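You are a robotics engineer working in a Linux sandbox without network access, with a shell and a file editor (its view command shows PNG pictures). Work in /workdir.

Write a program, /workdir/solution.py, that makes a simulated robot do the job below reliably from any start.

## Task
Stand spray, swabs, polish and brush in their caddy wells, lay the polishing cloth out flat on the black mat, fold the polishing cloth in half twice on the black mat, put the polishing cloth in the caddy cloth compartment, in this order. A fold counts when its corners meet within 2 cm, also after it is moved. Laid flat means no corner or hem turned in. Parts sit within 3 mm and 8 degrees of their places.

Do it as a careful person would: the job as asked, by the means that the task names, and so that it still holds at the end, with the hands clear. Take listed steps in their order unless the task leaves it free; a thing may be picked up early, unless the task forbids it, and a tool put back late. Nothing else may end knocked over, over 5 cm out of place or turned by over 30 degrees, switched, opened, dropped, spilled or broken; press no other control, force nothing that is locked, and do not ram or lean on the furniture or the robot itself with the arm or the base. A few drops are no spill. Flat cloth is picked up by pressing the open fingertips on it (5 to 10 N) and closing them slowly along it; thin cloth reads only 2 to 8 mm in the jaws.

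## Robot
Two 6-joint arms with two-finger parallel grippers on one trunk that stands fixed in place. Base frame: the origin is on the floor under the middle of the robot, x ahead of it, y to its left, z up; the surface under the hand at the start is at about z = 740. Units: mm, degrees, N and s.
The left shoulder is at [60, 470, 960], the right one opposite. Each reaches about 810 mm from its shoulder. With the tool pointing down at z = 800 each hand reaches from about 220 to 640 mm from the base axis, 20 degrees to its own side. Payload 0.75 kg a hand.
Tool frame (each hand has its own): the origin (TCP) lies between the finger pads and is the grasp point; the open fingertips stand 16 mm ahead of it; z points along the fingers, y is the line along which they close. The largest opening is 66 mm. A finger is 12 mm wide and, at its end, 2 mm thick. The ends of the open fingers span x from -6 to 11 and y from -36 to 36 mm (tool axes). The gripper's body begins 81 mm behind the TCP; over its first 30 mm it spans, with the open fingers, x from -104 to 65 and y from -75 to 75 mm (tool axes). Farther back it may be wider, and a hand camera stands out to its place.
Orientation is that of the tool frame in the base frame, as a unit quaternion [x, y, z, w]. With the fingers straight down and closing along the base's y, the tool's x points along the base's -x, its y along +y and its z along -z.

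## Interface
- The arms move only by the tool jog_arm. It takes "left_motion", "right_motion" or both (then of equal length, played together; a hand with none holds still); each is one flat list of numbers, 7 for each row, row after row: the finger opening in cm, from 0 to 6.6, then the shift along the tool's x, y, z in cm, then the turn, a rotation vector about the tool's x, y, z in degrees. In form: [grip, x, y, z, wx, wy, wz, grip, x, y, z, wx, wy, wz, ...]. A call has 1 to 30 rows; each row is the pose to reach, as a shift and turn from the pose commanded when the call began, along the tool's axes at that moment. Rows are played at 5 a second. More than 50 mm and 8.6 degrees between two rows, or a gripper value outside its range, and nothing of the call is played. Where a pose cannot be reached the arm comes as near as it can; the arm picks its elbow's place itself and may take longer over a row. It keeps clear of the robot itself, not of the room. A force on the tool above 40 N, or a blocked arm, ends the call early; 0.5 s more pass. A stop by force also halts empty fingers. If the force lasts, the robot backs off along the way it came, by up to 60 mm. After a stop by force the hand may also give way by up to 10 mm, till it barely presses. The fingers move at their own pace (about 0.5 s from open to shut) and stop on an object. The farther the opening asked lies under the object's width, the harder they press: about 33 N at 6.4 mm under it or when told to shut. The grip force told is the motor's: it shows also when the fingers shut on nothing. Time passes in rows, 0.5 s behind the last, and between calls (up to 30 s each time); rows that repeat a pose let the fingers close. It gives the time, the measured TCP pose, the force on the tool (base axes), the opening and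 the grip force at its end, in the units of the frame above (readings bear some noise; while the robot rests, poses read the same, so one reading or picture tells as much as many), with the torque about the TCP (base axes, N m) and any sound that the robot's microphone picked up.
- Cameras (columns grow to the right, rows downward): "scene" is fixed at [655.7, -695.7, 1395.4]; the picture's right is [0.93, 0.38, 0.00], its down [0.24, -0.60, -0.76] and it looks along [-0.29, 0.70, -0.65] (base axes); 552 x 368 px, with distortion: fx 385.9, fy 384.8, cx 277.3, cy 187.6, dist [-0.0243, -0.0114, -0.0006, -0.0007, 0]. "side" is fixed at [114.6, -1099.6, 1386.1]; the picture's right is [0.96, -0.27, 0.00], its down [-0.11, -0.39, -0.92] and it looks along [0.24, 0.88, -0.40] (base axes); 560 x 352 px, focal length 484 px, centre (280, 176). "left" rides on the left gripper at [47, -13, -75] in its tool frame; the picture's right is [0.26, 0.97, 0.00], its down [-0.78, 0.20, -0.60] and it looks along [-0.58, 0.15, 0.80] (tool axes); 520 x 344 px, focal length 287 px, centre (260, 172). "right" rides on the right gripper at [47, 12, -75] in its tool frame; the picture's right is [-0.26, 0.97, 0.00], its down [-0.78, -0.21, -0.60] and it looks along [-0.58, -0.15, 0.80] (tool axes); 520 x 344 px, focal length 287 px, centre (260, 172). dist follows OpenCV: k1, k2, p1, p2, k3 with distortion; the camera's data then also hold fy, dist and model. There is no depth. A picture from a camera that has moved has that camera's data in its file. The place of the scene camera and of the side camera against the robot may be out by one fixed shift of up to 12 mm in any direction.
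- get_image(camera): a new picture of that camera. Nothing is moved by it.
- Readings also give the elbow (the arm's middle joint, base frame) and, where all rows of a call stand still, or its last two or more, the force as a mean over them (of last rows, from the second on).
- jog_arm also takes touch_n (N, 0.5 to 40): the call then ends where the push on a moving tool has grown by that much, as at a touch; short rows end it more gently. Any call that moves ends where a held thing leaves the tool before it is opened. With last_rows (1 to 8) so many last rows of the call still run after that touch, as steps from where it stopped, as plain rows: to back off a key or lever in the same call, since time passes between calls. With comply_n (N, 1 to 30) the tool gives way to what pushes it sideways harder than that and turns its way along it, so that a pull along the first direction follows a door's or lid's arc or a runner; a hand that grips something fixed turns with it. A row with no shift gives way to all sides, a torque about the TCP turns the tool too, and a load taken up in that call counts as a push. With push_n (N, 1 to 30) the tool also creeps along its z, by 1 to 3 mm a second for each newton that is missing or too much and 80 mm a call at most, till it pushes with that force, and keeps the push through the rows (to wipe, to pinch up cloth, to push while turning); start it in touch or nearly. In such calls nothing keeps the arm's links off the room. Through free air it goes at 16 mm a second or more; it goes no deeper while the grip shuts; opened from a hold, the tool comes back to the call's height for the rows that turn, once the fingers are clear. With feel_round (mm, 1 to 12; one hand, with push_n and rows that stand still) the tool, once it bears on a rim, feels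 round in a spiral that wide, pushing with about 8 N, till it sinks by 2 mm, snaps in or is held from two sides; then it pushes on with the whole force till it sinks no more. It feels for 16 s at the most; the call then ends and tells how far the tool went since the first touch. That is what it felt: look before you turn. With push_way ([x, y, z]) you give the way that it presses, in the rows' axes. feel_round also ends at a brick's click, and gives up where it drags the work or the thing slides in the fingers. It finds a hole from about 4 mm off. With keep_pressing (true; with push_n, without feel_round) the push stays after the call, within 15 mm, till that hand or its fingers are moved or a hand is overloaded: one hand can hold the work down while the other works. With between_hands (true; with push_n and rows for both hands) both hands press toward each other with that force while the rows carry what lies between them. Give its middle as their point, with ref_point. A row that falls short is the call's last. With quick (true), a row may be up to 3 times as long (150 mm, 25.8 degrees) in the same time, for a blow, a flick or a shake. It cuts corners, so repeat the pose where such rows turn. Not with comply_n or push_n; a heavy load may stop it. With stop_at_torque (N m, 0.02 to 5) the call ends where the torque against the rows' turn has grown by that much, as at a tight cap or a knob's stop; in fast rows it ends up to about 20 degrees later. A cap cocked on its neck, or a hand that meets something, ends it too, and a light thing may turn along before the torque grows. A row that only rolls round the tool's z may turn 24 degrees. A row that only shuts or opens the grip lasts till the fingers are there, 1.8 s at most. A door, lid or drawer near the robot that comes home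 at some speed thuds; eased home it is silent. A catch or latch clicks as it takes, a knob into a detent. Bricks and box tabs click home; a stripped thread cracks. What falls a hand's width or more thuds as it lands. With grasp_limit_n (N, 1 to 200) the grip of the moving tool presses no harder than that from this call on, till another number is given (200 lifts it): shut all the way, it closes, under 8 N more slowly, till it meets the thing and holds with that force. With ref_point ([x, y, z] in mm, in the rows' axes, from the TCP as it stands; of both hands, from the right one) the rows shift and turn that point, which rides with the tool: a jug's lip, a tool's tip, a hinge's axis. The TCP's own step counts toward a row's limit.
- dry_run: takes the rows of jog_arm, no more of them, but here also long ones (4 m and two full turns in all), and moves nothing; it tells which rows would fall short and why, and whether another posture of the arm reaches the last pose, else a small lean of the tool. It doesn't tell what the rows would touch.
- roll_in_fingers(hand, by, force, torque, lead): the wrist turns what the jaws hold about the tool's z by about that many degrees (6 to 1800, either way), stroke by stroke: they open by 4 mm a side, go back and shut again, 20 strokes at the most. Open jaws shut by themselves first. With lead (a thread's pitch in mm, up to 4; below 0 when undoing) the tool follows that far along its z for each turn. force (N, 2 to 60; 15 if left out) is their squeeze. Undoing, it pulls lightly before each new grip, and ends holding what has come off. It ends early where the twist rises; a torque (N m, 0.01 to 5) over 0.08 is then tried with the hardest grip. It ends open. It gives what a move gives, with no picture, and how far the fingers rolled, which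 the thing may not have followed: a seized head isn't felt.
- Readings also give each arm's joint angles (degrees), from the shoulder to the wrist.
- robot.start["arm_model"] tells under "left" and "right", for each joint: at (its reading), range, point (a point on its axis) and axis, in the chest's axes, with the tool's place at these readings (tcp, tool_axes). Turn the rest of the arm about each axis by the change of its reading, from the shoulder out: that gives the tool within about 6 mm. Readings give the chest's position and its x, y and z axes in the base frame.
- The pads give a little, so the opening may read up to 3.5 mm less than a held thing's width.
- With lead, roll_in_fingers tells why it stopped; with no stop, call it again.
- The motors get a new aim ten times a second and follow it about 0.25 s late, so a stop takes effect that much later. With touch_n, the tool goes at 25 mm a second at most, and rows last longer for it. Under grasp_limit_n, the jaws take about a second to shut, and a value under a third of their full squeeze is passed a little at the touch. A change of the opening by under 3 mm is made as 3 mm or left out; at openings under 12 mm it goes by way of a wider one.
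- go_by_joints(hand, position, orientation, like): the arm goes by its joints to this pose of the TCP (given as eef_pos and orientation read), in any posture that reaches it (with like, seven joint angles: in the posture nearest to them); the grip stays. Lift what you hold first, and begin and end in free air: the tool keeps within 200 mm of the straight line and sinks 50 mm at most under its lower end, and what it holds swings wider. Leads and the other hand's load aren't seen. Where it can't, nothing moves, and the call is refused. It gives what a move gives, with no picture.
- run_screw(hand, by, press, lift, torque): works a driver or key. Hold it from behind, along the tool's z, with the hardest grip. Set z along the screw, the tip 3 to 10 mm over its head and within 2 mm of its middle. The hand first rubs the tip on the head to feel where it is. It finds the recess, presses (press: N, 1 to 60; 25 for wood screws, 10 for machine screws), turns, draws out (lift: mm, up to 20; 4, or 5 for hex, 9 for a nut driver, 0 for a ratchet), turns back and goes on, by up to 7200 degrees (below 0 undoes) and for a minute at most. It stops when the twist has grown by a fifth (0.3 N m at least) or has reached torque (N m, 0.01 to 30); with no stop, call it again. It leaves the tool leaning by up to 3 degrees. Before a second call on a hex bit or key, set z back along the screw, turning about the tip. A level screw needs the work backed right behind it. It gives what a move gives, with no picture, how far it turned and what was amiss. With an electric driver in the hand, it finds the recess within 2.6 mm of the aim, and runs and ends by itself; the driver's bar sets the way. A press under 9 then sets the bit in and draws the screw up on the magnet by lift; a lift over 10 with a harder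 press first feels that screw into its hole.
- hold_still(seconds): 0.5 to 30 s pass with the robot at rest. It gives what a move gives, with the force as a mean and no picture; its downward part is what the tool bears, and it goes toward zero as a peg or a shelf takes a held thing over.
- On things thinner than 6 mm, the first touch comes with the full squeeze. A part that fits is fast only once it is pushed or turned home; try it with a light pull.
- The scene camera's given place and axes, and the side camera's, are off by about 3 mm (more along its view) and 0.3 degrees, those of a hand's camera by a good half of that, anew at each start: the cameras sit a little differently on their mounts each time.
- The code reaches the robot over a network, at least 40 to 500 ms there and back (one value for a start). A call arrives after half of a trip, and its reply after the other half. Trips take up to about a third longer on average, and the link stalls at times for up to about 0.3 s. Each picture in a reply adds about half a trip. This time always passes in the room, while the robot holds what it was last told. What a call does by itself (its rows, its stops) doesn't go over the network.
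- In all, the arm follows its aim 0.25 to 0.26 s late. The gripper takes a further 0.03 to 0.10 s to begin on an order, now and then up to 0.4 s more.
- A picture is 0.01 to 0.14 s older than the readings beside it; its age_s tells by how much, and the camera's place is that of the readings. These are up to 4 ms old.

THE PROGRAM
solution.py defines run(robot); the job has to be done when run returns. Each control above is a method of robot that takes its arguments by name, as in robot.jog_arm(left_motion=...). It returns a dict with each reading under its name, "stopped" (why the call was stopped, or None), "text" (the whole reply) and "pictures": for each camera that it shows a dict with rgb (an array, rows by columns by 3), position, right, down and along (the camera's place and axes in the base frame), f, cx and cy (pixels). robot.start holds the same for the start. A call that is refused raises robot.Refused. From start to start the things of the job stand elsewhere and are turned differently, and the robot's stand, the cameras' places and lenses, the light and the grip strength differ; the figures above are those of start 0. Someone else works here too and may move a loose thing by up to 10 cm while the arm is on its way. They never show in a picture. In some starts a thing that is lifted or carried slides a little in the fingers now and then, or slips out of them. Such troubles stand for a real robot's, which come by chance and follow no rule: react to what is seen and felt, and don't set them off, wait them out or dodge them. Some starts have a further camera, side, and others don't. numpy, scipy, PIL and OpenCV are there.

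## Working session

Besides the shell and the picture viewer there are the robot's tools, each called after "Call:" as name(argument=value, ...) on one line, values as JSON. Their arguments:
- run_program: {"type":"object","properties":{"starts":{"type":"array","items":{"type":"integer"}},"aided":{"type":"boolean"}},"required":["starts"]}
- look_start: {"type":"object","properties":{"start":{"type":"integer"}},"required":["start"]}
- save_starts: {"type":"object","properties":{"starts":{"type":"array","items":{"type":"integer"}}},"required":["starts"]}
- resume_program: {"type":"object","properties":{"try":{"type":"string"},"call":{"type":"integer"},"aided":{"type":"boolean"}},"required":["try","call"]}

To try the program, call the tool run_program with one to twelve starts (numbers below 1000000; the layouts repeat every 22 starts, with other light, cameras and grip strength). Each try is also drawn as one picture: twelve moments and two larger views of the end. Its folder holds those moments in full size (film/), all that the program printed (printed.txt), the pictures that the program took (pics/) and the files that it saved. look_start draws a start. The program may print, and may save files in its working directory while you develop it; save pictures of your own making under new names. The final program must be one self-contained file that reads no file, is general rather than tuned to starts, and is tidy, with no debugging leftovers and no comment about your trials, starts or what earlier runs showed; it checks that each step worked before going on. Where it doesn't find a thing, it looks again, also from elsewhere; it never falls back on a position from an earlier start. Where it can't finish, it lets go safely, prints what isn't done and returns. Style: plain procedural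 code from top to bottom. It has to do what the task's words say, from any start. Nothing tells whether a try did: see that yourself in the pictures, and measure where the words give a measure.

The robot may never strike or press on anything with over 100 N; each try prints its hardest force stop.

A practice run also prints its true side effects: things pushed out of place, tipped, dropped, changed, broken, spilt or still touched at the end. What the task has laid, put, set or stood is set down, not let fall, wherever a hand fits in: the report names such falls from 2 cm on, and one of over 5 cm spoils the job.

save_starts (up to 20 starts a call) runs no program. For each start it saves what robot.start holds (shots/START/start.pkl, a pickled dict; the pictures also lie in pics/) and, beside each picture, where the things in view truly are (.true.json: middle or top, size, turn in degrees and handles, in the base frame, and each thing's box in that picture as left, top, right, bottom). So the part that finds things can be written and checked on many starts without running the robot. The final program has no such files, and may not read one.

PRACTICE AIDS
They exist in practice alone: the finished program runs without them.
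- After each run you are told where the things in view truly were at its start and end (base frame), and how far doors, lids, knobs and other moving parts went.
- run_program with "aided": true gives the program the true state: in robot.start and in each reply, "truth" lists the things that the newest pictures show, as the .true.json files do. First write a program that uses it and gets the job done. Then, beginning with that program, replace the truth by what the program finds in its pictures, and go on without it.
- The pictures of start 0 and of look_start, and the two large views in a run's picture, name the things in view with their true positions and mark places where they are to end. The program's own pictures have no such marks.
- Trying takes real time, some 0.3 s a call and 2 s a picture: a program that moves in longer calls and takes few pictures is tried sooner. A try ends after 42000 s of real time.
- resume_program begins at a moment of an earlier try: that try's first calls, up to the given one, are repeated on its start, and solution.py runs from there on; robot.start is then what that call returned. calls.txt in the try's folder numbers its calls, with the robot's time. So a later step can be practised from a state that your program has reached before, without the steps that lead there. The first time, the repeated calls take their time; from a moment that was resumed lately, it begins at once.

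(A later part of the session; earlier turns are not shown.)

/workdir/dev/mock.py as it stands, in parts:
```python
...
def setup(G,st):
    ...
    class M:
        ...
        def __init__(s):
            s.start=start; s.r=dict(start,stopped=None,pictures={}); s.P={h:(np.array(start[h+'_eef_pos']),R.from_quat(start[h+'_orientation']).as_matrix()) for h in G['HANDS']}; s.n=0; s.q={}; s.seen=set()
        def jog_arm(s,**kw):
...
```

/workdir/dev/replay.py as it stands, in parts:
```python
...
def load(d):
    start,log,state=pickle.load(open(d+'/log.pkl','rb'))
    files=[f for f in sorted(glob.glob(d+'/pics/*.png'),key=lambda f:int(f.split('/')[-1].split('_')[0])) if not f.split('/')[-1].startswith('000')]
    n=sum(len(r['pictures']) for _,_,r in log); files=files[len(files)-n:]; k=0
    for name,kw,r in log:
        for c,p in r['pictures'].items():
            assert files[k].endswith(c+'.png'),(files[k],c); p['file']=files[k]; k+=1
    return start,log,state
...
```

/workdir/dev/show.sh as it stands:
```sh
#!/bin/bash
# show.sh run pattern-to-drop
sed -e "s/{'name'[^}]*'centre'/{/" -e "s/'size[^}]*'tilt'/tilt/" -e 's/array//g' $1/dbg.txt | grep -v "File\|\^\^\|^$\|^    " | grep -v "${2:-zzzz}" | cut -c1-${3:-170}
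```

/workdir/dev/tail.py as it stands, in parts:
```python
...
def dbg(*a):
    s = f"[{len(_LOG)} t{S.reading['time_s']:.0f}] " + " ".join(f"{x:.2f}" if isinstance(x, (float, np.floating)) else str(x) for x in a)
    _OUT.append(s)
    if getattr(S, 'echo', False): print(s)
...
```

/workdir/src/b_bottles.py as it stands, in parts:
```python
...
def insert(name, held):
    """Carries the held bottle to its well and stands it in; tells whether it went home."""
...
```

Call:
run_program(starts=[0,1,2,3,5,9,11,12,16,17,19,20], aided=true)

```text
start 0: the program ran to its end; ended at 518 s after 335 calls; force stops 0; side effects: none; picture: runs/013_start0/film.png
truly, at the start (base frame, mm): spray bottle middle [293.0, 143.0, 791.0], turned 93.0 degrees; swab tube middle [340.0, 249.0, 781.0], turned -36.0 degrees; polish bottle middle [308.0, 427.0, 777.0], turned 44.0 degrees; lens brush middle [363.0, 410.0, 780.0], turned -122.0 degrees; polishing cloth middle [544.0, -66.0, 756.0], its own corners [[564.0, 45.0, 741.0], [556.0, -48.0, 741.0], [621.0, -171.0, 745.0], [433.0, -35.0, 741.0]], 31% lying open; black mat top [479.0, -76.0, 740.0], turned -93.0 degrees; caddy cloth compartment top [495.0, 229.0, 744.0], turned -93.0 degrees; disc care caddy middle [497.0, 269.0, 753.0], turned -93.0 degrees
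truly, at the end (base frame, mm): spray bottle middle [577.0, 364.0, 795.0], turned 144.0 degrees; swab tube middle [527.0, 367.0, 785.0], turned -1.0 degrees; polish bottle middle [479.0, 370.0, 781.0], turned 51.0 degrees; lens brush middle [434.0, 372.0, 784.0], turned -113.0 degrees; polishing cloth middle [398.0, -126.0, 748.0], its own corners [[481.0, -46.0, 741.0], [390.0, -92.0, 742.0], [444.0, -102.0, 741.0], [455.0, -57.0, 741.0]], 27% lying open; black mat top [479.0, -76.0, 740.0], turned -93.0 degrees; caddy cloth compartment top [495.0, 229.0, 744.0], turned -93.0 degrees; disc care caddy middle [497.0, 269.0, 753.0], turned -93.0 degrees

start 1: the program ran to its end; ended at 464 s after 323 calls; force stops 0; side effects: none; picture: runs/013_start1/film.png
truly, at the start (base frame, mm): spray bottle middle [348.0, 228.0, 791.0], turned -140.0 degrees; swab tube middle [366.0, 93.0, 781.0], turned 29.0 degrees; polish bottle middle [323.0, 313.0, 777.0], turned 102.0 degrees; lens brush middle [309.0, 402.0, 780.0], turned -59.0 degrees; polishing cloth middle [595.0, -124.0, 753.0], its own corners [[610.0, -9.0, 741.0], [605.0, -108.0, 741.0], [635.0, -265.0, 741.0], [472.0, -119.0, 741.0]], 35% lying open; black mat top [494.0, -73.0, 740.0], turned -94.0 degrees; caddy cloth compartment top [515.0, 232.0, 744.0], turned -94.0 degrees; disc care caddy middle [517.0, 271.0, 753.0], turned -94.0 degrees
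truly, at the end (base frame, mm): spray bottle middle [598.0, 365.0, 795.0], turned -105.0 degrees; swab tube middle [550.0, 369.0, 785.0], turned 76.0 degrees; polish bottle middle [501.0, 373.0, 781.0], turned 128.0 degrees; lens brush middle [456.0, 376.0, 784.0], turned -46.0 degrees; polishing cloth middle [408.0, -122.0, 747.0], its own corners [[477.0, -51.0, 745.0], [471.0, -76.0, 741.0], [468.0, -40.0, 741.0], [476.0, -38.0, 743.0]], 26% lying open; black mat top [494.0, -73.0, 740.0], turned -94.0 degrees; caddy cloth compartment top [515.0, 232.0, 744.0], turned -94.0 degrees; disc care caddy middle [518.0, 271.0, 753.0], turned -94.0 degrees

start 2: the program ran to its end; ended at 459 s after 340 calls; force stops 0; side effects: none; picture: runs/013_start2/film.png
truly, at the start (base frame, mm): spray bottle middle [320.0, 141.0, 791.0], turned 13.0 degrees; swab tube middle [345.0, 429.0, 781.0], turned -164.0 degrees; polish bottle middle [362.0, 231.0, 777.0], turned -114.0 degrees; lens brush middle [348.0, 370.0, 780.0], turned -121.0 degrees; polishing cloth middle [557.0, -151.0, 754.0], its own corners [[552.0, -34.0, 741.0], [571.0, -123.0, 742.0], [655.0, -274.0, 741.0], [438.0, -162.0, 741.0]], 34% lying open; black mat top [496.0, -123.0, 740.0], turned -96.0 degrees; caddy cloth compartment top [527.0, 181.0, 744.0], turned -96.0 degrees; disc care caddy middle [531.0, 220.0, 753.0], turned -96.0 degrees
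truly, at the end (base frame, mm): spray bottle middle [616.0, 311.0, 795.0], turned 60.0 degrees; swab tube middle [566.0, 317.0, 785.0], turned -108.0 degrees; polish bottle middle [518.0, 322.0, 781.0], turned -81.0 degrees; lens brush middle [473.0, 326.0, 784.0], turned -107.0 degrees; polishing cloth middle [397.0, -181.0, 747.0], its own corners [[449.0, -96.0, 743.0], [468.0, -117.0, 741.0], [443.0, -110.0, 741.0], [452.0, -113.0, 748.0]], 27% lying open; black mat top [496.0, -123.0, 740.0], turned -96.0 degrees; caddy cloth compartment top [527.0, 180.0, 744.0], turned -96.0 degrees; disc care caddy middle [531.0, 220.0, 753.0], turned -96.0 degrees

start 3: the program ran to its end; ended at 491 s after 342 calls; force stops 0; side effects: none; picture: runs/013_start3/film.png
truly, at the start (base frame, mm): spray bottle middle [476.0, 131.0, 791.0], turned -110.0 degrees; swab tube middle [308.0, 480.0, 781.0], turned 131.0 degrees; polish bottle middle [293.0, 324.0, 777.0], turned -52.0 degrees; lens brush middle [290.0, 372.0, 780.0], turned -68.0 degrees; polishing cloth middle [533.0, -57.0, 752.0], its own corners [[483.0, 46.0, 741.0], [538.0, -20.0, 741.0], [672.0, -137.0, 741.0], [425.0, -104.0, 743.0]], 38% lying open; black mat top [498.0, -31.0, 740.0], turned -85.0 degrees; caddy cloth compartment top [474.0, 273.0, 744.0], turned -85.0 degrees; disc care caddy middle [471.0, 312.0, 753.0], turned -85.0 degrees
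truly, at the end (base frame, mm): spray bottle middle [537.0, 417.0, 795.0], turned -68.0 degrees; swab tube middle [488.0, 414.0, 785.0], turned 131.0 degrees; polish bottle middle [441.0, 410.0, 781.0], turned 38.0 degrees; lens brush middle [395.0, 406.0, 784.0], turned -42.0 degrees; polishing cloth middle [407.0, -94.0, 750.0], its own corners [[480.0, -18.0, 741.0], [425.0, -74.0, 741.0], [467.0, -25.0, 741.0], [475.0, -18.0, 741.0]], 24% lying open; black mat top [498.0, -31.0, 740.0], turned -85.0 degrees; caddy cloth compartment top [474.0, 273.0, 744.0], turned -86.0 degrees; disc care caddy middle [471.0, 312.0, 753.0], turned -86.0 degrees

start 5: the program ran to its end; ended at 428 s after 340 calls; force stops 0; side effects: none; picture: runs/013_start5/film.png
truly, at the start (base frame, mm): spray bottle middle [334.0, 16.0, 791.0], turned 15.0 degrees; swab tube middle [288.0, 275.0, 781.0], turned -70.0 degrees; polish bottle middle [366.0, 105.0, 777.0], turned 125.0 degrees; lens brush middle [316.0, 476.0, 780.0], turned -75.0 degrees; polishing cloth middle [453.0, -148.0, 754.0], its own corners [[407.0, -35.0, 741.0], [458.0, -112.0, 741.0], [595.0, -231.0, 741.0], [347.0, -209.0, 741.0]], 36% lying open; black mat top [413.0, -41.0, 740.0], turned -92.0 degrees; caddy cloth compartment top [422.0, 264.0, 744.0], turned -92.0 degrees; disc care caddy middle [424.0, 304.0, 753.0], turned -92.0 degrees
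truly, at the end (base frame, mm): spray bottle middle [501.0, 400.0, 795.0], turned 73.0 degrees; swab tube middle [452.0, 403.0, 785.0], turned -36.0 degrees; polish bottle middle [403.0, 404.0, 781.0], turned 172.0 degrees; lens brush middle [358.0, 406.0, 784.0], turned -80.0 degrees; polishing cloth middle [329.0, -83.0, 753.0], its own corners [[408.0, -15.0, 741.0], [371.0, -76.0, 741.0], [299.0, -136.0, 741.0], [326.0, 18.0, 751.0]], 26% lying open; black mat top [413.0, -41.0, 740.0], turned -92.0 degrees; caddy cloth compartment top [423.0, 264.0, 744.0], turned -92.0 degrees; disc care caddy middle [424.0, 303.0, 753.0], turned -92.0 degrees

start 9: the program ran to its end; ended at 567 s after 358 calls; force stops 0; side effects: none; picture: runs/013_start9/film.png
truly, at the start (base frame, mm): spray bottle middle [327.0, 120.0, 791.0], turned 142.0 degrees; swab tube middle [288.0, 260.0, 781.0], turned 54.0 degrees; polish bottle middle [360.0, 430.0, 777.0], turned 46.0 degrees; lens brush middle [336.0, 306.0, 780.0], turned -128.0 degrees; polishing cloth middle [576.0, -143.0, 752.0], its own corners [[578.0, -27.0, 741.0], [567.0, -126.0, 741.0], [633.0, -312.0, 741.0], [455.0, -129.0, 741.0]], 40% lying open; black mat top [474.0, -100.0, 740.0], turned -93.0 degrees; caddy cloth compartment top [488.0, 205.0, 744.0], turned -93.0 degrees; disc care caddy middle [490.0, 244.0, 753.0], turned -93.0 degrees
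truly, at the end (base frame, mm): spray bottle middle [569.0, 340.0, 795.0], turned -169.0 degrees; swab tube middle [518.0, 344.0, 785.0], turned 51.0 degrees; polish bottle middle [471.0, 346.0, 781.0], turned 51.0 degrees; lens brush middle [426.0, 348.0, 784.0], turned -101.0 degrees; polishing cloth middle [393.0, -140.0, 754.0], its own corners [[425.0, -83.0, 768.0], [455.0, -102.0, 743.0], [433.0, -224.0, 743.0], [374.0, -12.0, 741.0]], 25% lying open; black mat top [474.0, -100.0, 740.0], turned -93.0 degrees; caddy cloth compartment top [488.0, 205.0, 744.0], turned -93.0 degrees; disc care caddy middle [490.0, 244.0, 753.0], turned -93.0 degrees

start 11: the program ran to its end; ended at 423 s after 335 calls; force stops 0; side effects: none; picture: runs/013_start11/film.png
truly, at the start (base frame, mm): spray bottle middle [332.0, 174.0, 791.0], turned 32.0 degrees; swab tube middle [333.0, 430.0, 781.0], turned -113.0 degrees; polish bottle middle [333.0, 301.0, 777.0], turned -166.0 degrees; lens brush middle [298.0, 376.0, 780.0], turned -84.0 degrees; polishing cloth middle [520.0, -192.0, 753.0], its own corners [[526.0, -79.0, 741.0], [533.0, -176.0, 741.0], [573.0, -352.0, 741.0], [392.0, -190.0, 741.0]], 37% lying open; black mat top [471.0, -85.0, 740.0], turned -93.0 degrees; caddy cloth compartment top [489.0, 220.0, 744.0], turned -93.0 degrees; disc care caddy middle [492.0, 260.0, 753.0], turned -93.0 degrees
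truly, at the end (base frame, mm): spray bottle middle [571.0, 355.0, 795.0], turned 76.0 degrees; swab tube middle [522.0, 358.0, 785.0], turned -138.0 degrees; polish bottle middle [474.0, 361.0, 781.0], turned -135.0 degrees; lens brush middle [429.0, 363.0, 784.0], turned -63.0 degrees; polishing cloth middle [393.0, -138.0, 749.0], its own corners [[465.0, -58.0, 741.0], [451.0, -137.0, 741.0], [448.0, -109.0, 741.0], [437.0, -64.0, 751.0]], 26% lying open; black mat top [471.0, -85.0, 740.0], turned -93.0 degrees; caddy cloth compartment top [490.0, 220.0, 744.0], turned -93.0 degrees; disc care caddy middle [492.0, 260.0, 753.0], turned -93.0 degrees

start 12: the program ran to its end; ended at 603 s after 339 calls; force stops 0; side effects: none; picture: runs/013_start12/film.png
truly, at the start (base frame, mm): spray bottle middle [338.0, 296.0, 791.0], turned -32.0 degrees; swab tube middle [366.0, -94.0, 781.0], turned -118.0 degrees; polish bottle middle [346.0, 166.0, 777.0], turned 159.0 degrees; lens brush middle [361.0, 237.0, 780.0], turned -106.0 degrees; polishing cloth middle [467.0, -124.0, 755.0], its own corners [[441.0, -15.0, 741.0], [472.0, -101.0, 741.0], [580.0, -206.0, 741.0], [351.0, -170.0, 741.0]], 32% lying open; black mat top [471.0, -124.0, 740.0], turned -97.0 degrees; caddy cloth compartment top [508.0, 179.0, 744.0], turned -97.0 degrees; disc care caddy middle [513.0, 219.0, 753.0], turned -97.0 degrees
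truly, at the end (base frame, mm): spray bottle middle [600.0, 308.0, 795.0], turned 4.0 degrees; swab tube middle [549.0, 315.0, 785.0], turned -63.0 degrees; polish bottle middle [501.0, 320.0, 781.0], turned -147.0 degrees; lens brush middle [456.0, 326.0, 784.0], turned -77.0 degrees; polishing cloth middle [373.0, -178.0, 749.0], its own corners [[431.0, -92.0, 746.0], [452.0, -138.0, 741.0], [444.0, -102.0, 741.0], [432.0, -101.0, 744.0]], 25% lying open; black mat top [471.0, -124.0, 740.0], turned -97.0 degrees; caddy cloth compartment top [508.0, 179.0, 744.0], turned -97.0 degrees; disc care caddy middle [513.0, 219.0, 753.0], turned -97.0 degrees

start 16: the program ran to its end; ended at 481 s after 342 calls; force stops 0; side effects: none; picture: runs/013_start16/film.png
truly, at the start (base frame, mm): spray bottle middle [330.0, 233.0, 791.0], turned 69.0 degrees; swab tube middle [329.0, 68.0, 781.0], turned -58.0 degrees; polish bottle middle [317.0, 324.0, 777.0], turned 139.0 degrees; lens brush middle [268.0, 302.0, 780.0], turned -93.0 degrees; polishing cloth middle [500.0, -26.0, 756.0], its own corners [[456.0, 73.0, 741.0], [500.0, -6.0, 741.0], [612.0, -134.0, 741.0], [393.0, -34.0, 741.0]], 33% lying open; black mat top [504.0, -48.0, 740.0], turned -87.0 degrees; caddy cloth compartment top [487.0, 257.0, 744.0], turned -87.0 degrees; disc care caddy middle [485.0, 297.0, 753.0], turned -87.0 degrees
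truly, at the end (base frame, mm): spray bottle middle [554.0, 400.0, 795.0], turned 114.0 degrees; swab tube middle [504.0, 397.0, 785.0], turned 2.0 degrees; polish bottle middle [456.0, 395.0, 781.0], turned 127.0 degrees; lens brush middle [411.0, 393.0, 784.0], turned -51.0 degrees; polishing cloth middle [417.0, -89.0, 753.0], its own corners [[502.0, -22.0, 741.0], [498.0, -107.0, 741.0], [371.0, -158.0, 741.0], [443.0, 19.0, 744.0]], 28% lying open; black mat top [504.0, -48.0, 740.0], turned -87.0 degrees; caddy cloth compartment top [487.0, 257.0, 744.0], turned -87.0 degrees; disc care caddy middle [485.0, 296.0, 753.0], turned -87.0 degrees

start 17: the program ran to its end; ended at 432 s after 340 calls; force stops 0; side effects: none; picture: runs/013_start17/film.png
truly, at the start (base frame, mm): spray bottle middle [335.0, 394.0, 791.0], turned -92.0 degrees; swab tube middle [291.0, 144.0, 781.0], turned 20.0 degrees; polish bottle middle [377.0, 21.0, 777.0], turned -98.0 degrees; lens brush middle [301.0, 232.0, 780.0], turned -96.0 degrees; polishing cloth middle [498.0, -131.0, 754.0], its own corners [[500.0, -20.0, 741.0], [517.0, -117.0, 741.0], [577.0, -278.0, 741.0], [370.0, -124.0, 741.0]], 38% lying open; black mat top [475.0, -112.0, 740.0], turned -93.0 degrees; caddy cloth compartment top [493.0, 193.0, 744.0], turned -93.0 degrees; disc care caddy middle [496.0, 232.0, 753.0], turned -93.0 degrees
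truly, at the end (base frame, mm): spray bottle middle [575.0, 328.0, 795.0], turned -81.0 degrees; swab tube middle [527.0, 331.0, 785.0], turned 71.0 degrees; polish bottle middle [478.0, 333.0, 781.0], turned -47.0 degrees; lens brush middle [434.0, 337.0, 784.0], turned -55.0 degrees; polishing cloth middle [391.0, -174.0, 747.0], its own corners [[466.0, -108.0, 751.0], [459.0, -112.0, 741.0], [457.0, -98.0, 749.0], [461.0, -112.0, 750.0]], 25% lying open; black mat top [475.0, -112.0, 740.0], turned -93.0 degrees; caddy cloth compartment top [494.0, 193.0, 744.0], turned -93.0 degrees; disc care caddy middle [496.0, 232.0, 753.0], turned -93.0 degrees

start 19: the program ran to its end; ended at 312 s after 252 calls; force stops 0; side effects: care cloth is still touched; picture: runs/013_start19/film.png
truly, at the start (base frame, mm): spray bottle middle [314.0, 316.0, 791.0], turned 150.0 degrees; swab tube middle [447.0, 64.0, 781.0], turned 145.0 degrees; polish bottle middle [337.0, 265.0, 777.0], turned 172.0 degrees; lens brush middle [419.0, 439.0, 780.0], turned -75.0 degrees; polishing cloth middle [475.0, -132.0, 755.0], its own corners [[468.0, -16.0, 741.0], [494.0, -99.0, 741.0], [571.0, -256.0, 741.0], [387.0, -138.0, 741.0]], 35% lying open; black mat top [463.0, -87.0, 740.0], turned -95.0 degrees; caddy cloth compartment top [491.0, 217.0, 744.0], turned -95.0 degrees; disc care caddy middle [494.0, 257.0, 753.0], turned -95.0 degrees
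truly, at the end (base frame, mm): spray bottle middle [577.0, 349.0, 795.0], turned -153.0 degrees; swab tube middle [529.0, 353.0, 785.0], turned -174.0 degrees; polish bottle middle [481.0, 358.0, 781.0], turned -156.0 degrees; lens brush middle [435.0, 362.0, 784.0], turned -77.0 degrees; polishing cloth middle [407.0, -79.0, 750.0], its own corners [[460.0, -3.0, 741.0], [492.0, -92.0, 741.0], [394.0, -235.0, 741.0], [296.0, -23.0, 741.0]], 51% lying open; black mat top [463.0, -87.0, 740.0], turned -95.0 degrees; caddy cloth compartment top [491.0, 217.0, 744.0], turned -95.0 degrees; disc care caddy middle [495.0, 256.0, 753.0], turned -95.0 degrees
     ^^^^^^^^^^^^^^^^^^^^^^^^^
<run_path>.Unfinished: pinch

start 20: the program ran to its end; ended at 423 s after 351 calls; force stops 0; side effects: none; picture: runs/013_start20/film.png
truly, at the start (base frame, mm): spray bottle middle [323.0, 125.0, 791.0], turned -116.0 degrees; swab tube middle [433.0, 429.0, 781.0], turned 98.0 degrees; polish bottle middle [324.0, 452.0, 777.0], turned -38.0 degrees; lens brush middle [312.0, 247.0, 780.0], turned -62.0 degrees; polishing cloth middle [507.0, -162.0, 754.0], its own corners [[504.0, -54.0, 741.0], [521.0, -135.0, 741.0], [581.0, -305.0, 741.0], [434.0, -156.0, 741.0]], 34% lying open; black mat top [488.0, -94.0, 740.0], turned -92.0 degrees; caddy cloth compartment top [501.0, 211.0, 744.0], turned -92.0 degrees; disc care caddy middle [502.0, 250.0, 753.0], turned -92.0 degrees
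truly, at the end (base frame, mm): spray bottle middle [582.0, 347.0, 795.0], turned -64.0 degrees; swab tube middle [532.0, 349.0, 785.0], turned 102.0 degrees; polish bottle middle [483.0, 351.0, 781.0], turned -36.0 degrees; lens brush middle [439.0, 353.0, 784.0], turned -21.0 degrees; polishing cloth middle [400.0, -135.0, 753.0], its own corners [[435.0, -94.0, 748.0], [443.0, -125.0, 742.0], [438.0, -249.0, 745.0], [401.0, 19.0, 750.0]], 27% lying open; black mat top [488.0, -94.0, 740.0], turned -92.0 degrees; caddy cloth compartment top [501.0, 211.0, 744.0], turned -93.0 degrees; disc care caddy middle [503.0, 250.0, 753.0], turned -93.0 degrees
```

```bash
cd /workdir && cat > dev/sum8.py <<'E'
import sys,glob,re
for d in sorted(glob.glob(sys.argv[1]),key=lambda d:int(d.split('start')[-1])):
    t=open(d+'/dbg.txt').read().replace('array','').replace('np.float64','')
    print('==',d[5:],re.sub(r"['{} ]","",re.search(r'variant (.*)',t).group(1)) if 'variant' in t else '',t.strip().split('\n')[-1], 'RETRY' in t and 'RETRY' or '')
    out=[]
    for l in t.split('\n'):
        if 'pinched {' in l: out.append('P'+'/'.join(re.findall(r"': \(([\d.]+),",l)))
        if ' grips ' in l: out.append(''.join(re.findall(r' ([AB])\b',l)))
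        m=re.search(r'CLOTH (released|flat|smoothed).*\], ([\d.]+), ([\d.]+)',l)
        if m: out.append(f'{m[1]} {m[2]} z{float(m[3])-740:.0f}')
        m=re.search(r'MISMATCH (fold\d|laid|end) (.*)',l)
        if m:
            v=[[int(float(x)) for x in g.split()] for g in re.findall(r'\[([^\]]*)\]',m[2])]
            out.append(f"{m[1]} "+' '.join(f'({a},{b})' for a,b in (v if abs(v[2][1])<200 else v[:2])))
        if 'REPLY' in l: out.append('!'+l.split('REPLY')[1][:75])
    print('   ',' | '.join(out))
E
python3 dev/sum8.py 'runs/013*'
```

```text
== 013_start0 kind:A,inset:32,across:16,open:36,rel:first:0,opening:46,force:6,head:-1,open1:36,at2:68,open2:40,force2:5 real 1568 
    ! stopped in row 8 (left hand): it sank and bears again, or is held from two | P2.1 | AA | P2.7/2.5 | released 0.84 z25 | P2.1/2.3 | laid (23,38) (0,11) | fold1 (25,37) (0,11) | P3.1 | laid (24,11) (-50,10) (88,44) (14,43) | fold2 (26,11) (-54,10) (91,46) (11,45)
== 013_start1 kind:B,inset:32,across:16,open:36,rel:first:16,opening:56,force:6,head:-1,open1:36,at2:68,open2:64,force2:5 real 1511 
    P2.2 | BB | P2.0/2.0 | released 0.89 z17 | P2.2/1.8 | laid (-25,20) (5,23) | fold1 (-25,21) (5,22) | P2.8 | laid (0,-13) (3,-36) (6,24) (9,1) | fold2 (1,-13) (3,-36) (6,25) (8,2)
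== 013_start2 kind:A,inset:32,across:16,open:36,rel:opening:30,force:0,head:-1,open1:50,at2:68,open2:40,force2:5 real 1493 
    P2.6 | AA | P2.6/2.6 | released 0.92 z21 | P2.2/2.2 | laid (-9,24) (24,24) | fold1 (-9,25) (23,24) | P3.0 | laid (0,15) (25,-6) (-16,18) (9,-3) | fold2 (-3,17) (25,-7) (-19,21) (9,-3)
== 013_start3 kind:B,inset:32,across:16,open:36,rel:first:0,opening:46,force:6,head:-1,open1:50,at2:68,open2:64,force2:5 real 1506 
    P2.5 | BB | P2.8/2.5 | released 0.83 z23 | P8.0/2.8 | laid (-14,28) (38,28) | fold1 (-13,29) (37,29) | P2.5 | laid (4,-4) (-42,-47) (55,49) (9,6) | fold2 (5,0) (-42,-49) (55,56) (8,7)
== 013_start5 kind:A,inset:32,across:16,open:36,rel:first:16,opening:56,force:6,head:-1,open1:36,at2:68,open2:40,force2:8 real 1424 
    P2.5 | AA | P2.6/3.3 | released 0.93 z21 | P2.5/2.3 | laid (11,31) (20,24) | fold1 (12,30) (19,24) | P1.9 | laid (80,-35) (73,60) (34,58) (27,153) | fold2 (82,-33) (72,60) (37,61) (27,154)
== 013_start9 kind:B,inset:32,across:16,open:36,rel:opening:30,force:0,head:-1,open1:36,at2:68,open2:64,force2:8 real 1621 
    P2.0 | BB | ! stopped in row 17 (right hand): the held thing left the tool; the commande | P2.7/2.0 | released 0.81 z27 | P2.3/2.3 | laid (-5,6) (-11,12) | fold1 (-4,7) (-10,13) | P7.4 | laid (53,-81) (23,116) (-26,20) (-56,217) | fold2 (51,-71) (22,122) (-30,19) (-59,212)
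== 013_start11 kind:A,inset:40,across:16,open:36,rel:first:0,opening:46,force:6,head:-1,open1:50,at2:68,open2:40,force2:8 real 1401 
    P2.5 | AA | P2.0/2.0 | released 0.87 z28 | ! stopped in row 20 (right hand): the held thing left the tool; the commande | P1.8/2.2 | laid (19,13) (15,7) | fold1 (20,12) (14,8) | P3.5 | laid (28,6) (3,-27) (15,75) (-10,42) | fold2 (28,6) (3,-28) (14,79) (-11,45)
== 013_start12 kind:B,inset:40,across:16,open:36,rel:first:16,opening:56,force:6,head:-1,open1:50,at2:68,open2:64,force2:8 real 1736 
    ! None ['the left tool went since the first touch: [0.7, -0.4, 0.2]'] | ! stopped in row 8 (left hand): it sank and bears again, or is held from two | P2.4 | BB | P2.0/2.2 | released 0.83 z25 | P8.3/2.4 | laid (-10,17) (8,31) | fold1 (-11,17) (7,30) | P2.9 | laid (-1,9) (7,-35) (-20,44) (-12,0) | fold2 (-1,9) (8,-36) (-21,46) (-12,1)
== 013_start16 kind:A,inset:40,across:16,open:36,rel:opening:30,force:0,head:-1,open1:36,at2:68,open2:40,force2:14 real 1443 
    P2.2 | AA | P2.5/2.8 | released 0.89 z20 | P2.3/2.0 | laid (-3,42) (76,40) | fold1 (-2,43) (70,40) | P2.2 | laid (58,-43) (128,54) (5,84) (75,181) | fold2 (59,-41) (127,51) (4,85) (72,177)
== 013_start17 kind:B,inset:40,across:16,open:36,rel:first:0,opening:46,force:6,head:-1,open1:36,at2:68,open2:64,force2:14 real 1356 
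    ! stopped in row 8 (left hand): it sank and bears again, or is held from two | ! stopped in row 8 (left hand): it sank and bears again, or is held from two | P1.8 | BB | P2.6/2.1 | released 0.83 z23 | P2.1/2.0 | laid (6,5) (4,10) | fold1 (6,4) (3,10) | P3.2 | laid (5,4) (2,-13) (7,2) (4,-15) | fold2 (5,4) (2,-14) (7,4) (4,-14)
== 013_start19 kind:A,inset:40,across:16,open:36,rel:first:16,opening:56,force:6,head:-1,open1:50,at2:68,open2:40,force2:14 real 768 
    ! stopped in row 8 (left hand): it sank and bears again, or is held from two | P2.3 | AA | ! stopped in row 3 (left hand): the held thing left the tool; the commanded  | P0.0/2.4
== 013_start20 kind:B,inset:40,across:16,open:36,rel:opening:30,force:0,head:-1,open1:50,at2:68,open2:64,force2:14 real 1352 
    P6.2 | BB | P2.4/2.6 | released 0.84 z20 | P2.2/2.4 | laid (-34,10) (-23,11) | fold1 (-33,10) (-23,12) | P7.9 | laid (29,-112) (9,125) (-8,34) (-28,271) | fold2 (34,-113) (5,124) (-8,31) (-37,268)
```

```bash
cd /workdir && cat > dev/lastpics.py <<'E'
"""lastpics.py out cols width 'runglob' marker offsets...: pictures of hand cameras after the dbg marker"""
import sys,glob,re,subprocess
out,cols,w,pat,marker=sys.argv[1:6]; idx=[int(a) for a in sys.argv[6:]]
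sys.path.insert(0,'/workdir/dev'); from replay import load
import cv2,numpy as np
tiles=[]
for d in [d for p in pat.split(',') for d in sorted(glob.glob(p),key=lambda d:int(d.split('start')[-1].split('_')[0]))]:
    m=re.search(r'\[(\d+) t\d+\] '+marker,open(d+'/dbg.txt').read())
    if not m: continue
    n=int(m[1]); log=load(d)[1]
    after=[p['file'] for i,(_,_,r) in enumerate(log) for c,p in r['pictures'].items() if i>=n and c!='scene']
    before=[p['file'] for i,(_,_,r) in enumerate(log) for c,p in r['pictures'].items() if i<n and c!='scene']
    for k in idx:
        L=after if k>=0 else before
        if k>=len(L): continue
        im=cv2.imread(L[k]); im=cv2.resize(im,(int(w),int(w)*344//520),interpolation=cv2.INTER_AREA)
        cv2.putText(im,d.split('start')[-1]+' '+L[k].split('/')[-1][:-4],(4,14),0,0.5,(0,0,255),1); tiles.append(im)
cols=int(cols); tiles+=[tiles[0]*0]*(-len(tiles)%cols)
cv2.imwrite(out,np.vstack([np.hstack(tiles[i:i+cols]) for i in range(0,len(tiles),cols)]))
E
python3 dev/lastpics.py view/m.png 4 400 'runs/013*' 'CLOTH released' 3; python3 dev/lastpics.py view/m2.png 4 400 'runs/013*' 'MISMATCH fold1' 0
```

```text
(no output)
```

View /workdir/view/m.png

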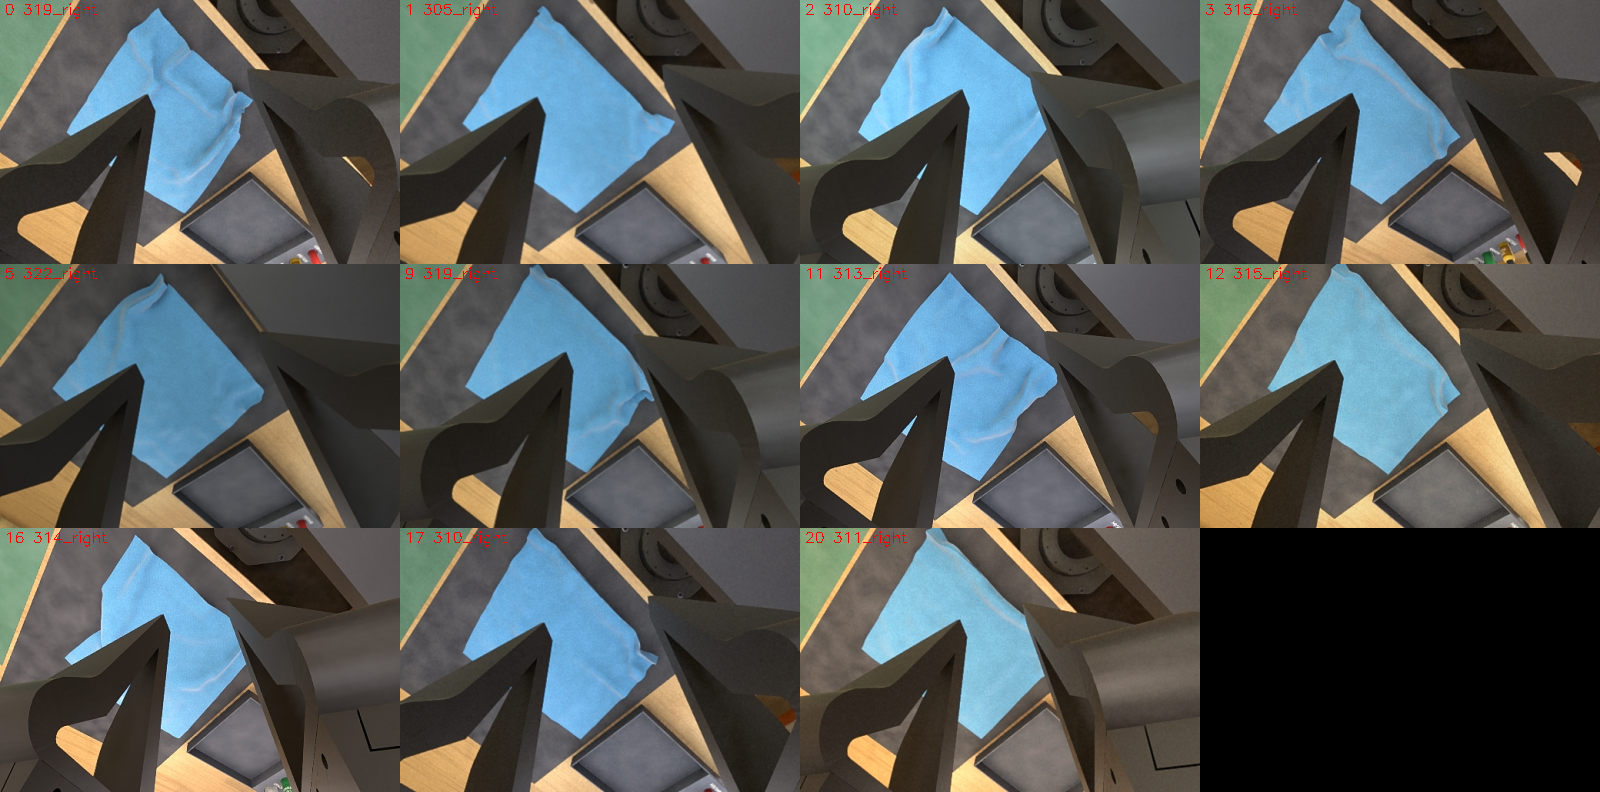

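View /workdir/view/m2.png

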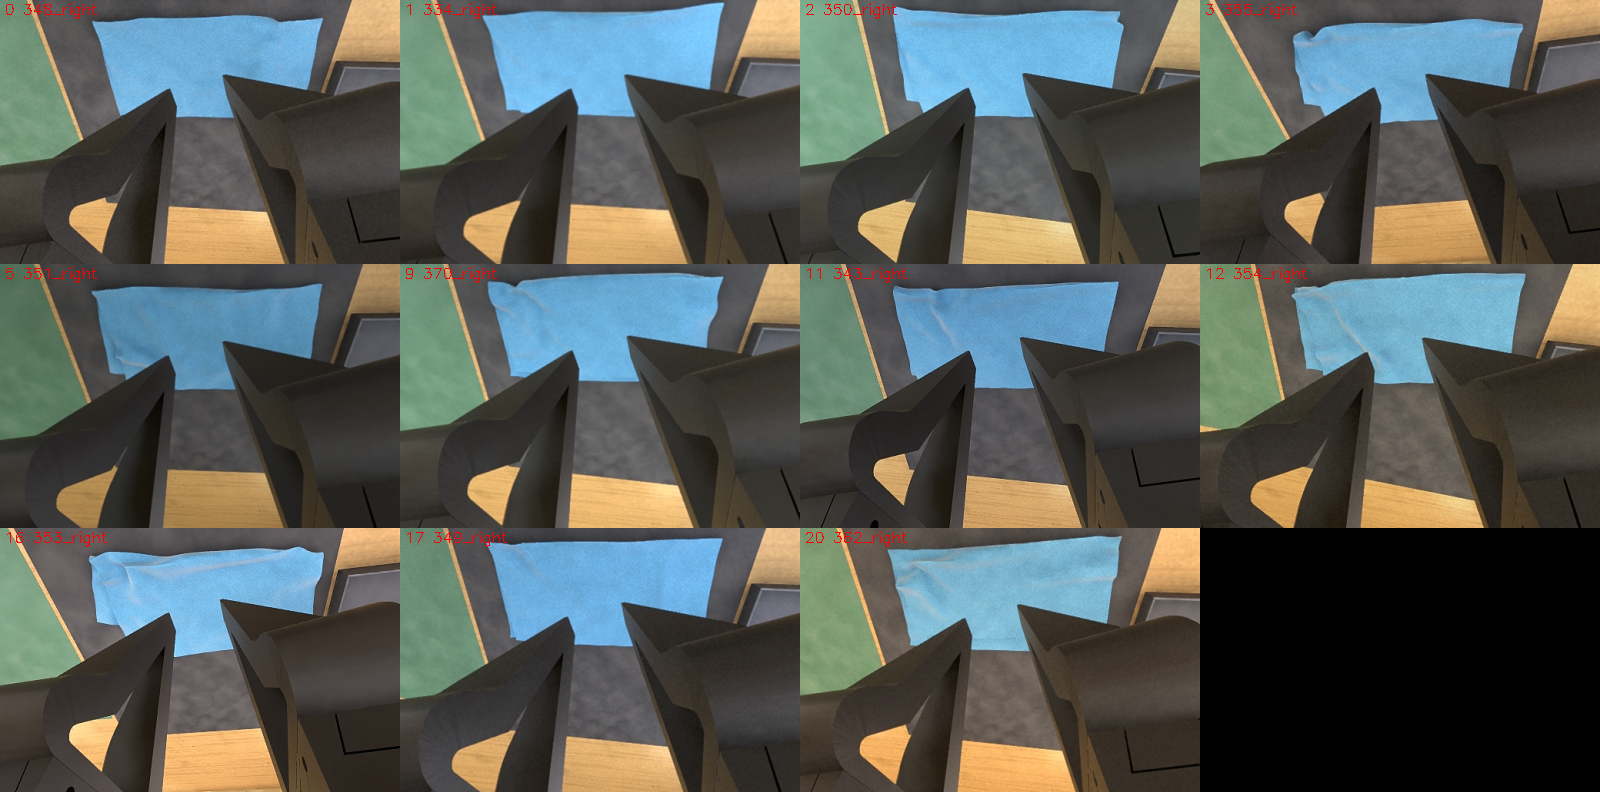

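```bash
cd /workdir && for s in 17 9 20 5 16; do echo "== $s"; dev/show.sh runs/013_start$s 'MISM' 150 | sed -n '/CHECKPOINT flat/,$p' | grep -v "CHECK\|real\|cal " | cut -d']' -f2- | cut -c1-130| tr -s ' ' | head -14; done; python3 dev/lastpics.py view/m.png 4 400 'runs/013*' 'MISMATCH fold2' 0
```

```text
== 17
 press left [ 2.1 -3. -4. ] 2.10 [-8.3, 7.5, 9.6] 
 press right [ 0.7 1.1 -4.8] 2.00 [-3.2, -3.6, 12.3] 
 pinched {'left': (2.1, ([-3.9, 4. , 2.6])), 'right': (2.0, ([-4.6, -3.5, 10.3]))}
 CLOTH hang ([[546, 53, 754], [553, -227, 760], [544, -242, 764], [547, 48, 765]], 0.11, 903.0)
 CLOTH laid ([[473, 51, 747], [467, -240, 749], [463, -250, 748], [467, 46, 746]], 0.49, 758.0)
 CLOTH fold1 ([[479, 47, 744], [466, -241, 749], [463, -251, 747], [473, 43, 744]], 0.5, 755.0)
 CLOTH ([[479, 47, 744], [466, -241, 749], [463, -251, 747], [473, 43, 744]], 0.5, 755.0)
 press right [ 6.3 4.2 -4.2] 3.20 [-2.2, -4.4, 16.7] 
 pinched {'right': (3.2, ([-5.8, -8.7, -1. ]))}
 CLOTH pinched ([[478, 7, 746], [458, -219, 747], [457, -234, 748], [473, 3, 745]], 0.39, 774.0)
 CLOTH hang ([[457, -86, 764], [431, -139, 755], [428, -138, 742], [448, -91, 766]], 0.08, 907.0)
 CLOTH laid ([[466, -109, 753], [459, -111, 741], [457, -98, 750], [461, -113, 751]], 0.24, 774.0)
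 CLOTH fold2 ([[466, -108, 751], [459, -112, 741], [457, -98, 749], [461, -112, 750]], 0.25, 772.0)
== 9
 press left [-0.6 -2.1 -4.2] 2.30 [-3.2, 3.4, 10.6] 
 press right [ 1.8 2.5 -3.8] 2.30 [-3.9, -4.5, 9.8] 
 pinched {'left': (2.3, ([-5.2, 3.4, 5.2])), 'right': (2.3, ([-3.7, -1.6, 10.9]))}
 CLOTH hang ([[530, 61, 769], [548, -216, 771], [550, -234, 763], [529, 51, 760]], 0.11, 902.0)
 CLOTH laid ([[455, 60, 741], [454, -230, 750], [465, -242, 746], [460, 54, 741]], 0.47, 766.0)
 CLOTH fold1 ([[457, 61, 741], [457, -228, 752], [467, -241, 746], [461, 54, 741]], 0.49, 764.0)
 CLOTH ([[457, 61, 741], [457, -228, 752], [467, -241, 746], [461, 54, 741]], 0.49, 764.0)
 press right [ 4.4 4.7 -3.2] 7.40 [-2.8, -4.2, 9.7] 
 pinched {'right': (7.4, ([-4.3, -4.7, 4.9]))}
 CLOTH pinched ([[459, 27, 741], [460, -203, 752], [470, -216, 746], [465, 23, 741]], 0.41, 778.0)
 CLOTH hang ([[433, -77, 759], [445, -124, 764], [454, -199, 745], [420, -4, 741]], 0.21, 906.0)
 CLOTH laid ([[429, -90, 772], [455, -110, 743], [432, -226, 745], [376, -9, 741]], 0.24, 791.0)
 CLOTH fold2 ([[425, -83, 768], [455, -102, 743], [433, -224, 743], [374, -12, 741]], 0.25, 789.0)
== 20
 press left [ 7.5 -6.6 -3.2] 2.20 [4.1, -4.6, 11.2] 
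 press right [ 2.3 0.1 -1.7] 2.40 [-3.5, -1.4, 11.1] 
 pinched {'left': (2.2, ([-10.1, 3.4, 4.9])), 'right': (2.4, ([-4.7, 0.5, 11.6]))}
 CLOTH hang ([[535, 74, 777], [572, -198, 782], [555, -227, 761], [550, 60, 745]], 0.1, 901.0)
 CLOTH laid ([[451, 77, 742], [455, -218, 745], [478, -229, 747], [485, 67, 747]], 0.5, 761.0)
 CLOTH fold1 ([[451, 75, 742], [454, -219, 746], [477, -231, 747], [484, 65, 747]], 0.52, 764.0)
 CLOTH ([[451, 75, 742], [454, -219, 746], [477, -231, 747], [484, 65, 747]], 0.52, 764.0)
 press right [ 9.7 4.4 -0.2] 8.40 [-6.1, -6.1, 15.9] 
 pinched {'right': (7.9, ([-4. , -7.6, 0.4]))}
 CLOTH pinched ([[453, 57, 742], [460, -196, 746], [484, -206, 747], [483, 47, 747]], 0.47, 770.0)
 CLOTH hang ([[452, -66, 743], [445, -90, 753], [482, -207, 747], [471, 47, 747]], 0.32, 887.0)
 CLOTH laid ([[434, -87, 748], [442, -121, 743], [433, -246, 746], [405, 25, 750]], 0.26, 785.0)
 CLOTH fold2 ([[435, -94, 748], [443, -125, 742], [438, -249, 745], [401, 19, 750]], 0.27, 786.0)
== 5
 press left [ 1.8 -2.9 -2.3] 2.50 [-2.8, 3.4, 9.6] 
 press right [ 0.2 2.4 -3. ] 2.30 [0.9, 0.3, 9.5] 
 pinched {'left': (2.5, ([-4.1, 3.3, 6.9])), 'right': (2.3, ([-5.5, -3.1, 10.3]))}
 CLOTH hang ([[465, 123, 757], [495, -158, 746], [459, -171, 768], [476, 99, 759]], 0.1, 901.0)
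 CLOTH laid ([[419, 130, 741], [416, -162, 742], [396, -186, 741], [408, 99, 745]], 0.51, 757.0)
 CLOTH fold1 ([[425, 126, 741], [415, -162, 742], [396, -186, 741], [413, 96, 746]], 0.51, 757.0)
 CLOTH ([[425, 126, 741], [415, -162, 742], [396, -186, 741], [413, 96, 746]], 0.51, 757.0)
 press right [ 1.6 1.1 -2.5] 4.80 [-3.4, -2.1, 10.5] 
 pinched {'right': (1.9, ([-2.6, -7. , 4.2]))}
 CLOTH pinched ([[422, 104, 741], [408, -160, 742], [387, -182, 741], [411, 87, 746]], 0.47, 763.0)
 CLOTH hang ([[408, -9, 741], [372, -89, 745], [337, -120, 743], [374, 34, 751]], 0.19, 897.0)
 CLOTH laid ([[406, -17, 741], [372, -75, 741], [299, -135, 741], [326, 18, 751]], 0.25, 781.0)
 CLOTH fold2 ([[408, -15, 741], [371, -76, 741], [299, -136, 741], [326, 18, 751]], 0.26, 781.0)
== 16
 press left [ 2.8 -6.8 -3.2] 2.60 [-6.4, 5.7, 9.2] 
 press right [ 5.2 3.6 -0.4] 2.00 [-5.4, -5.4, 9.4] 
 pinched {'left': (2.3, ([-6.4, 2.1, 1.7])), 'right': (2.0, ([-5.4, -3.7, 6.6]))}
 CLOTH hang ([[551, 126, 760], [589, -153, 749], [549, -176, 791], [562, 90, 752]], 0.13, 898.0)
 CLOTH laid ([[495, 136, 741], [518, -156, 741], [442, -196, 741], [498, 94, 741]], 0.53, 760.0)
 CLOTH fold1 ([[496, 136, 741], [518, -156, 741], [448, -196, 742], [498, 93, 741]], 0.54, 762.0)
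 CLOTH ([[496, 136, 741], [518, -156, 741], [448, -196, 742], [498, 93, 741]], 0.54, 762.0)
 press right [7.8 5.6 0.2] 2.30 [-3.6, -5.1, 15.4] 
 pinched {'right': (2.2, ([-2. , -6.5, 0.2]))}
 CLOTH pinched ([[496, 110, 741], [517, -149, 741], [442, -188, 741], [495, 85, 741]], 0.48, 774.0)
 CLOTH hang ([[491, 28, 741], [492, -72, 745], [406, -149, 742], [474, 33, 741]], 0.25, 881.0)
 CLOTH laid ([[503, -20, 741], [498, -104, 741], [370, -158, 741], [445, 23, 743]], 0.28, 776.0)
 CLOTH fold2 ([[502, -22, 741], [498, -107, 741], [371, -158, 741], [443, 19, 744]], 0.28, 777.0)
```

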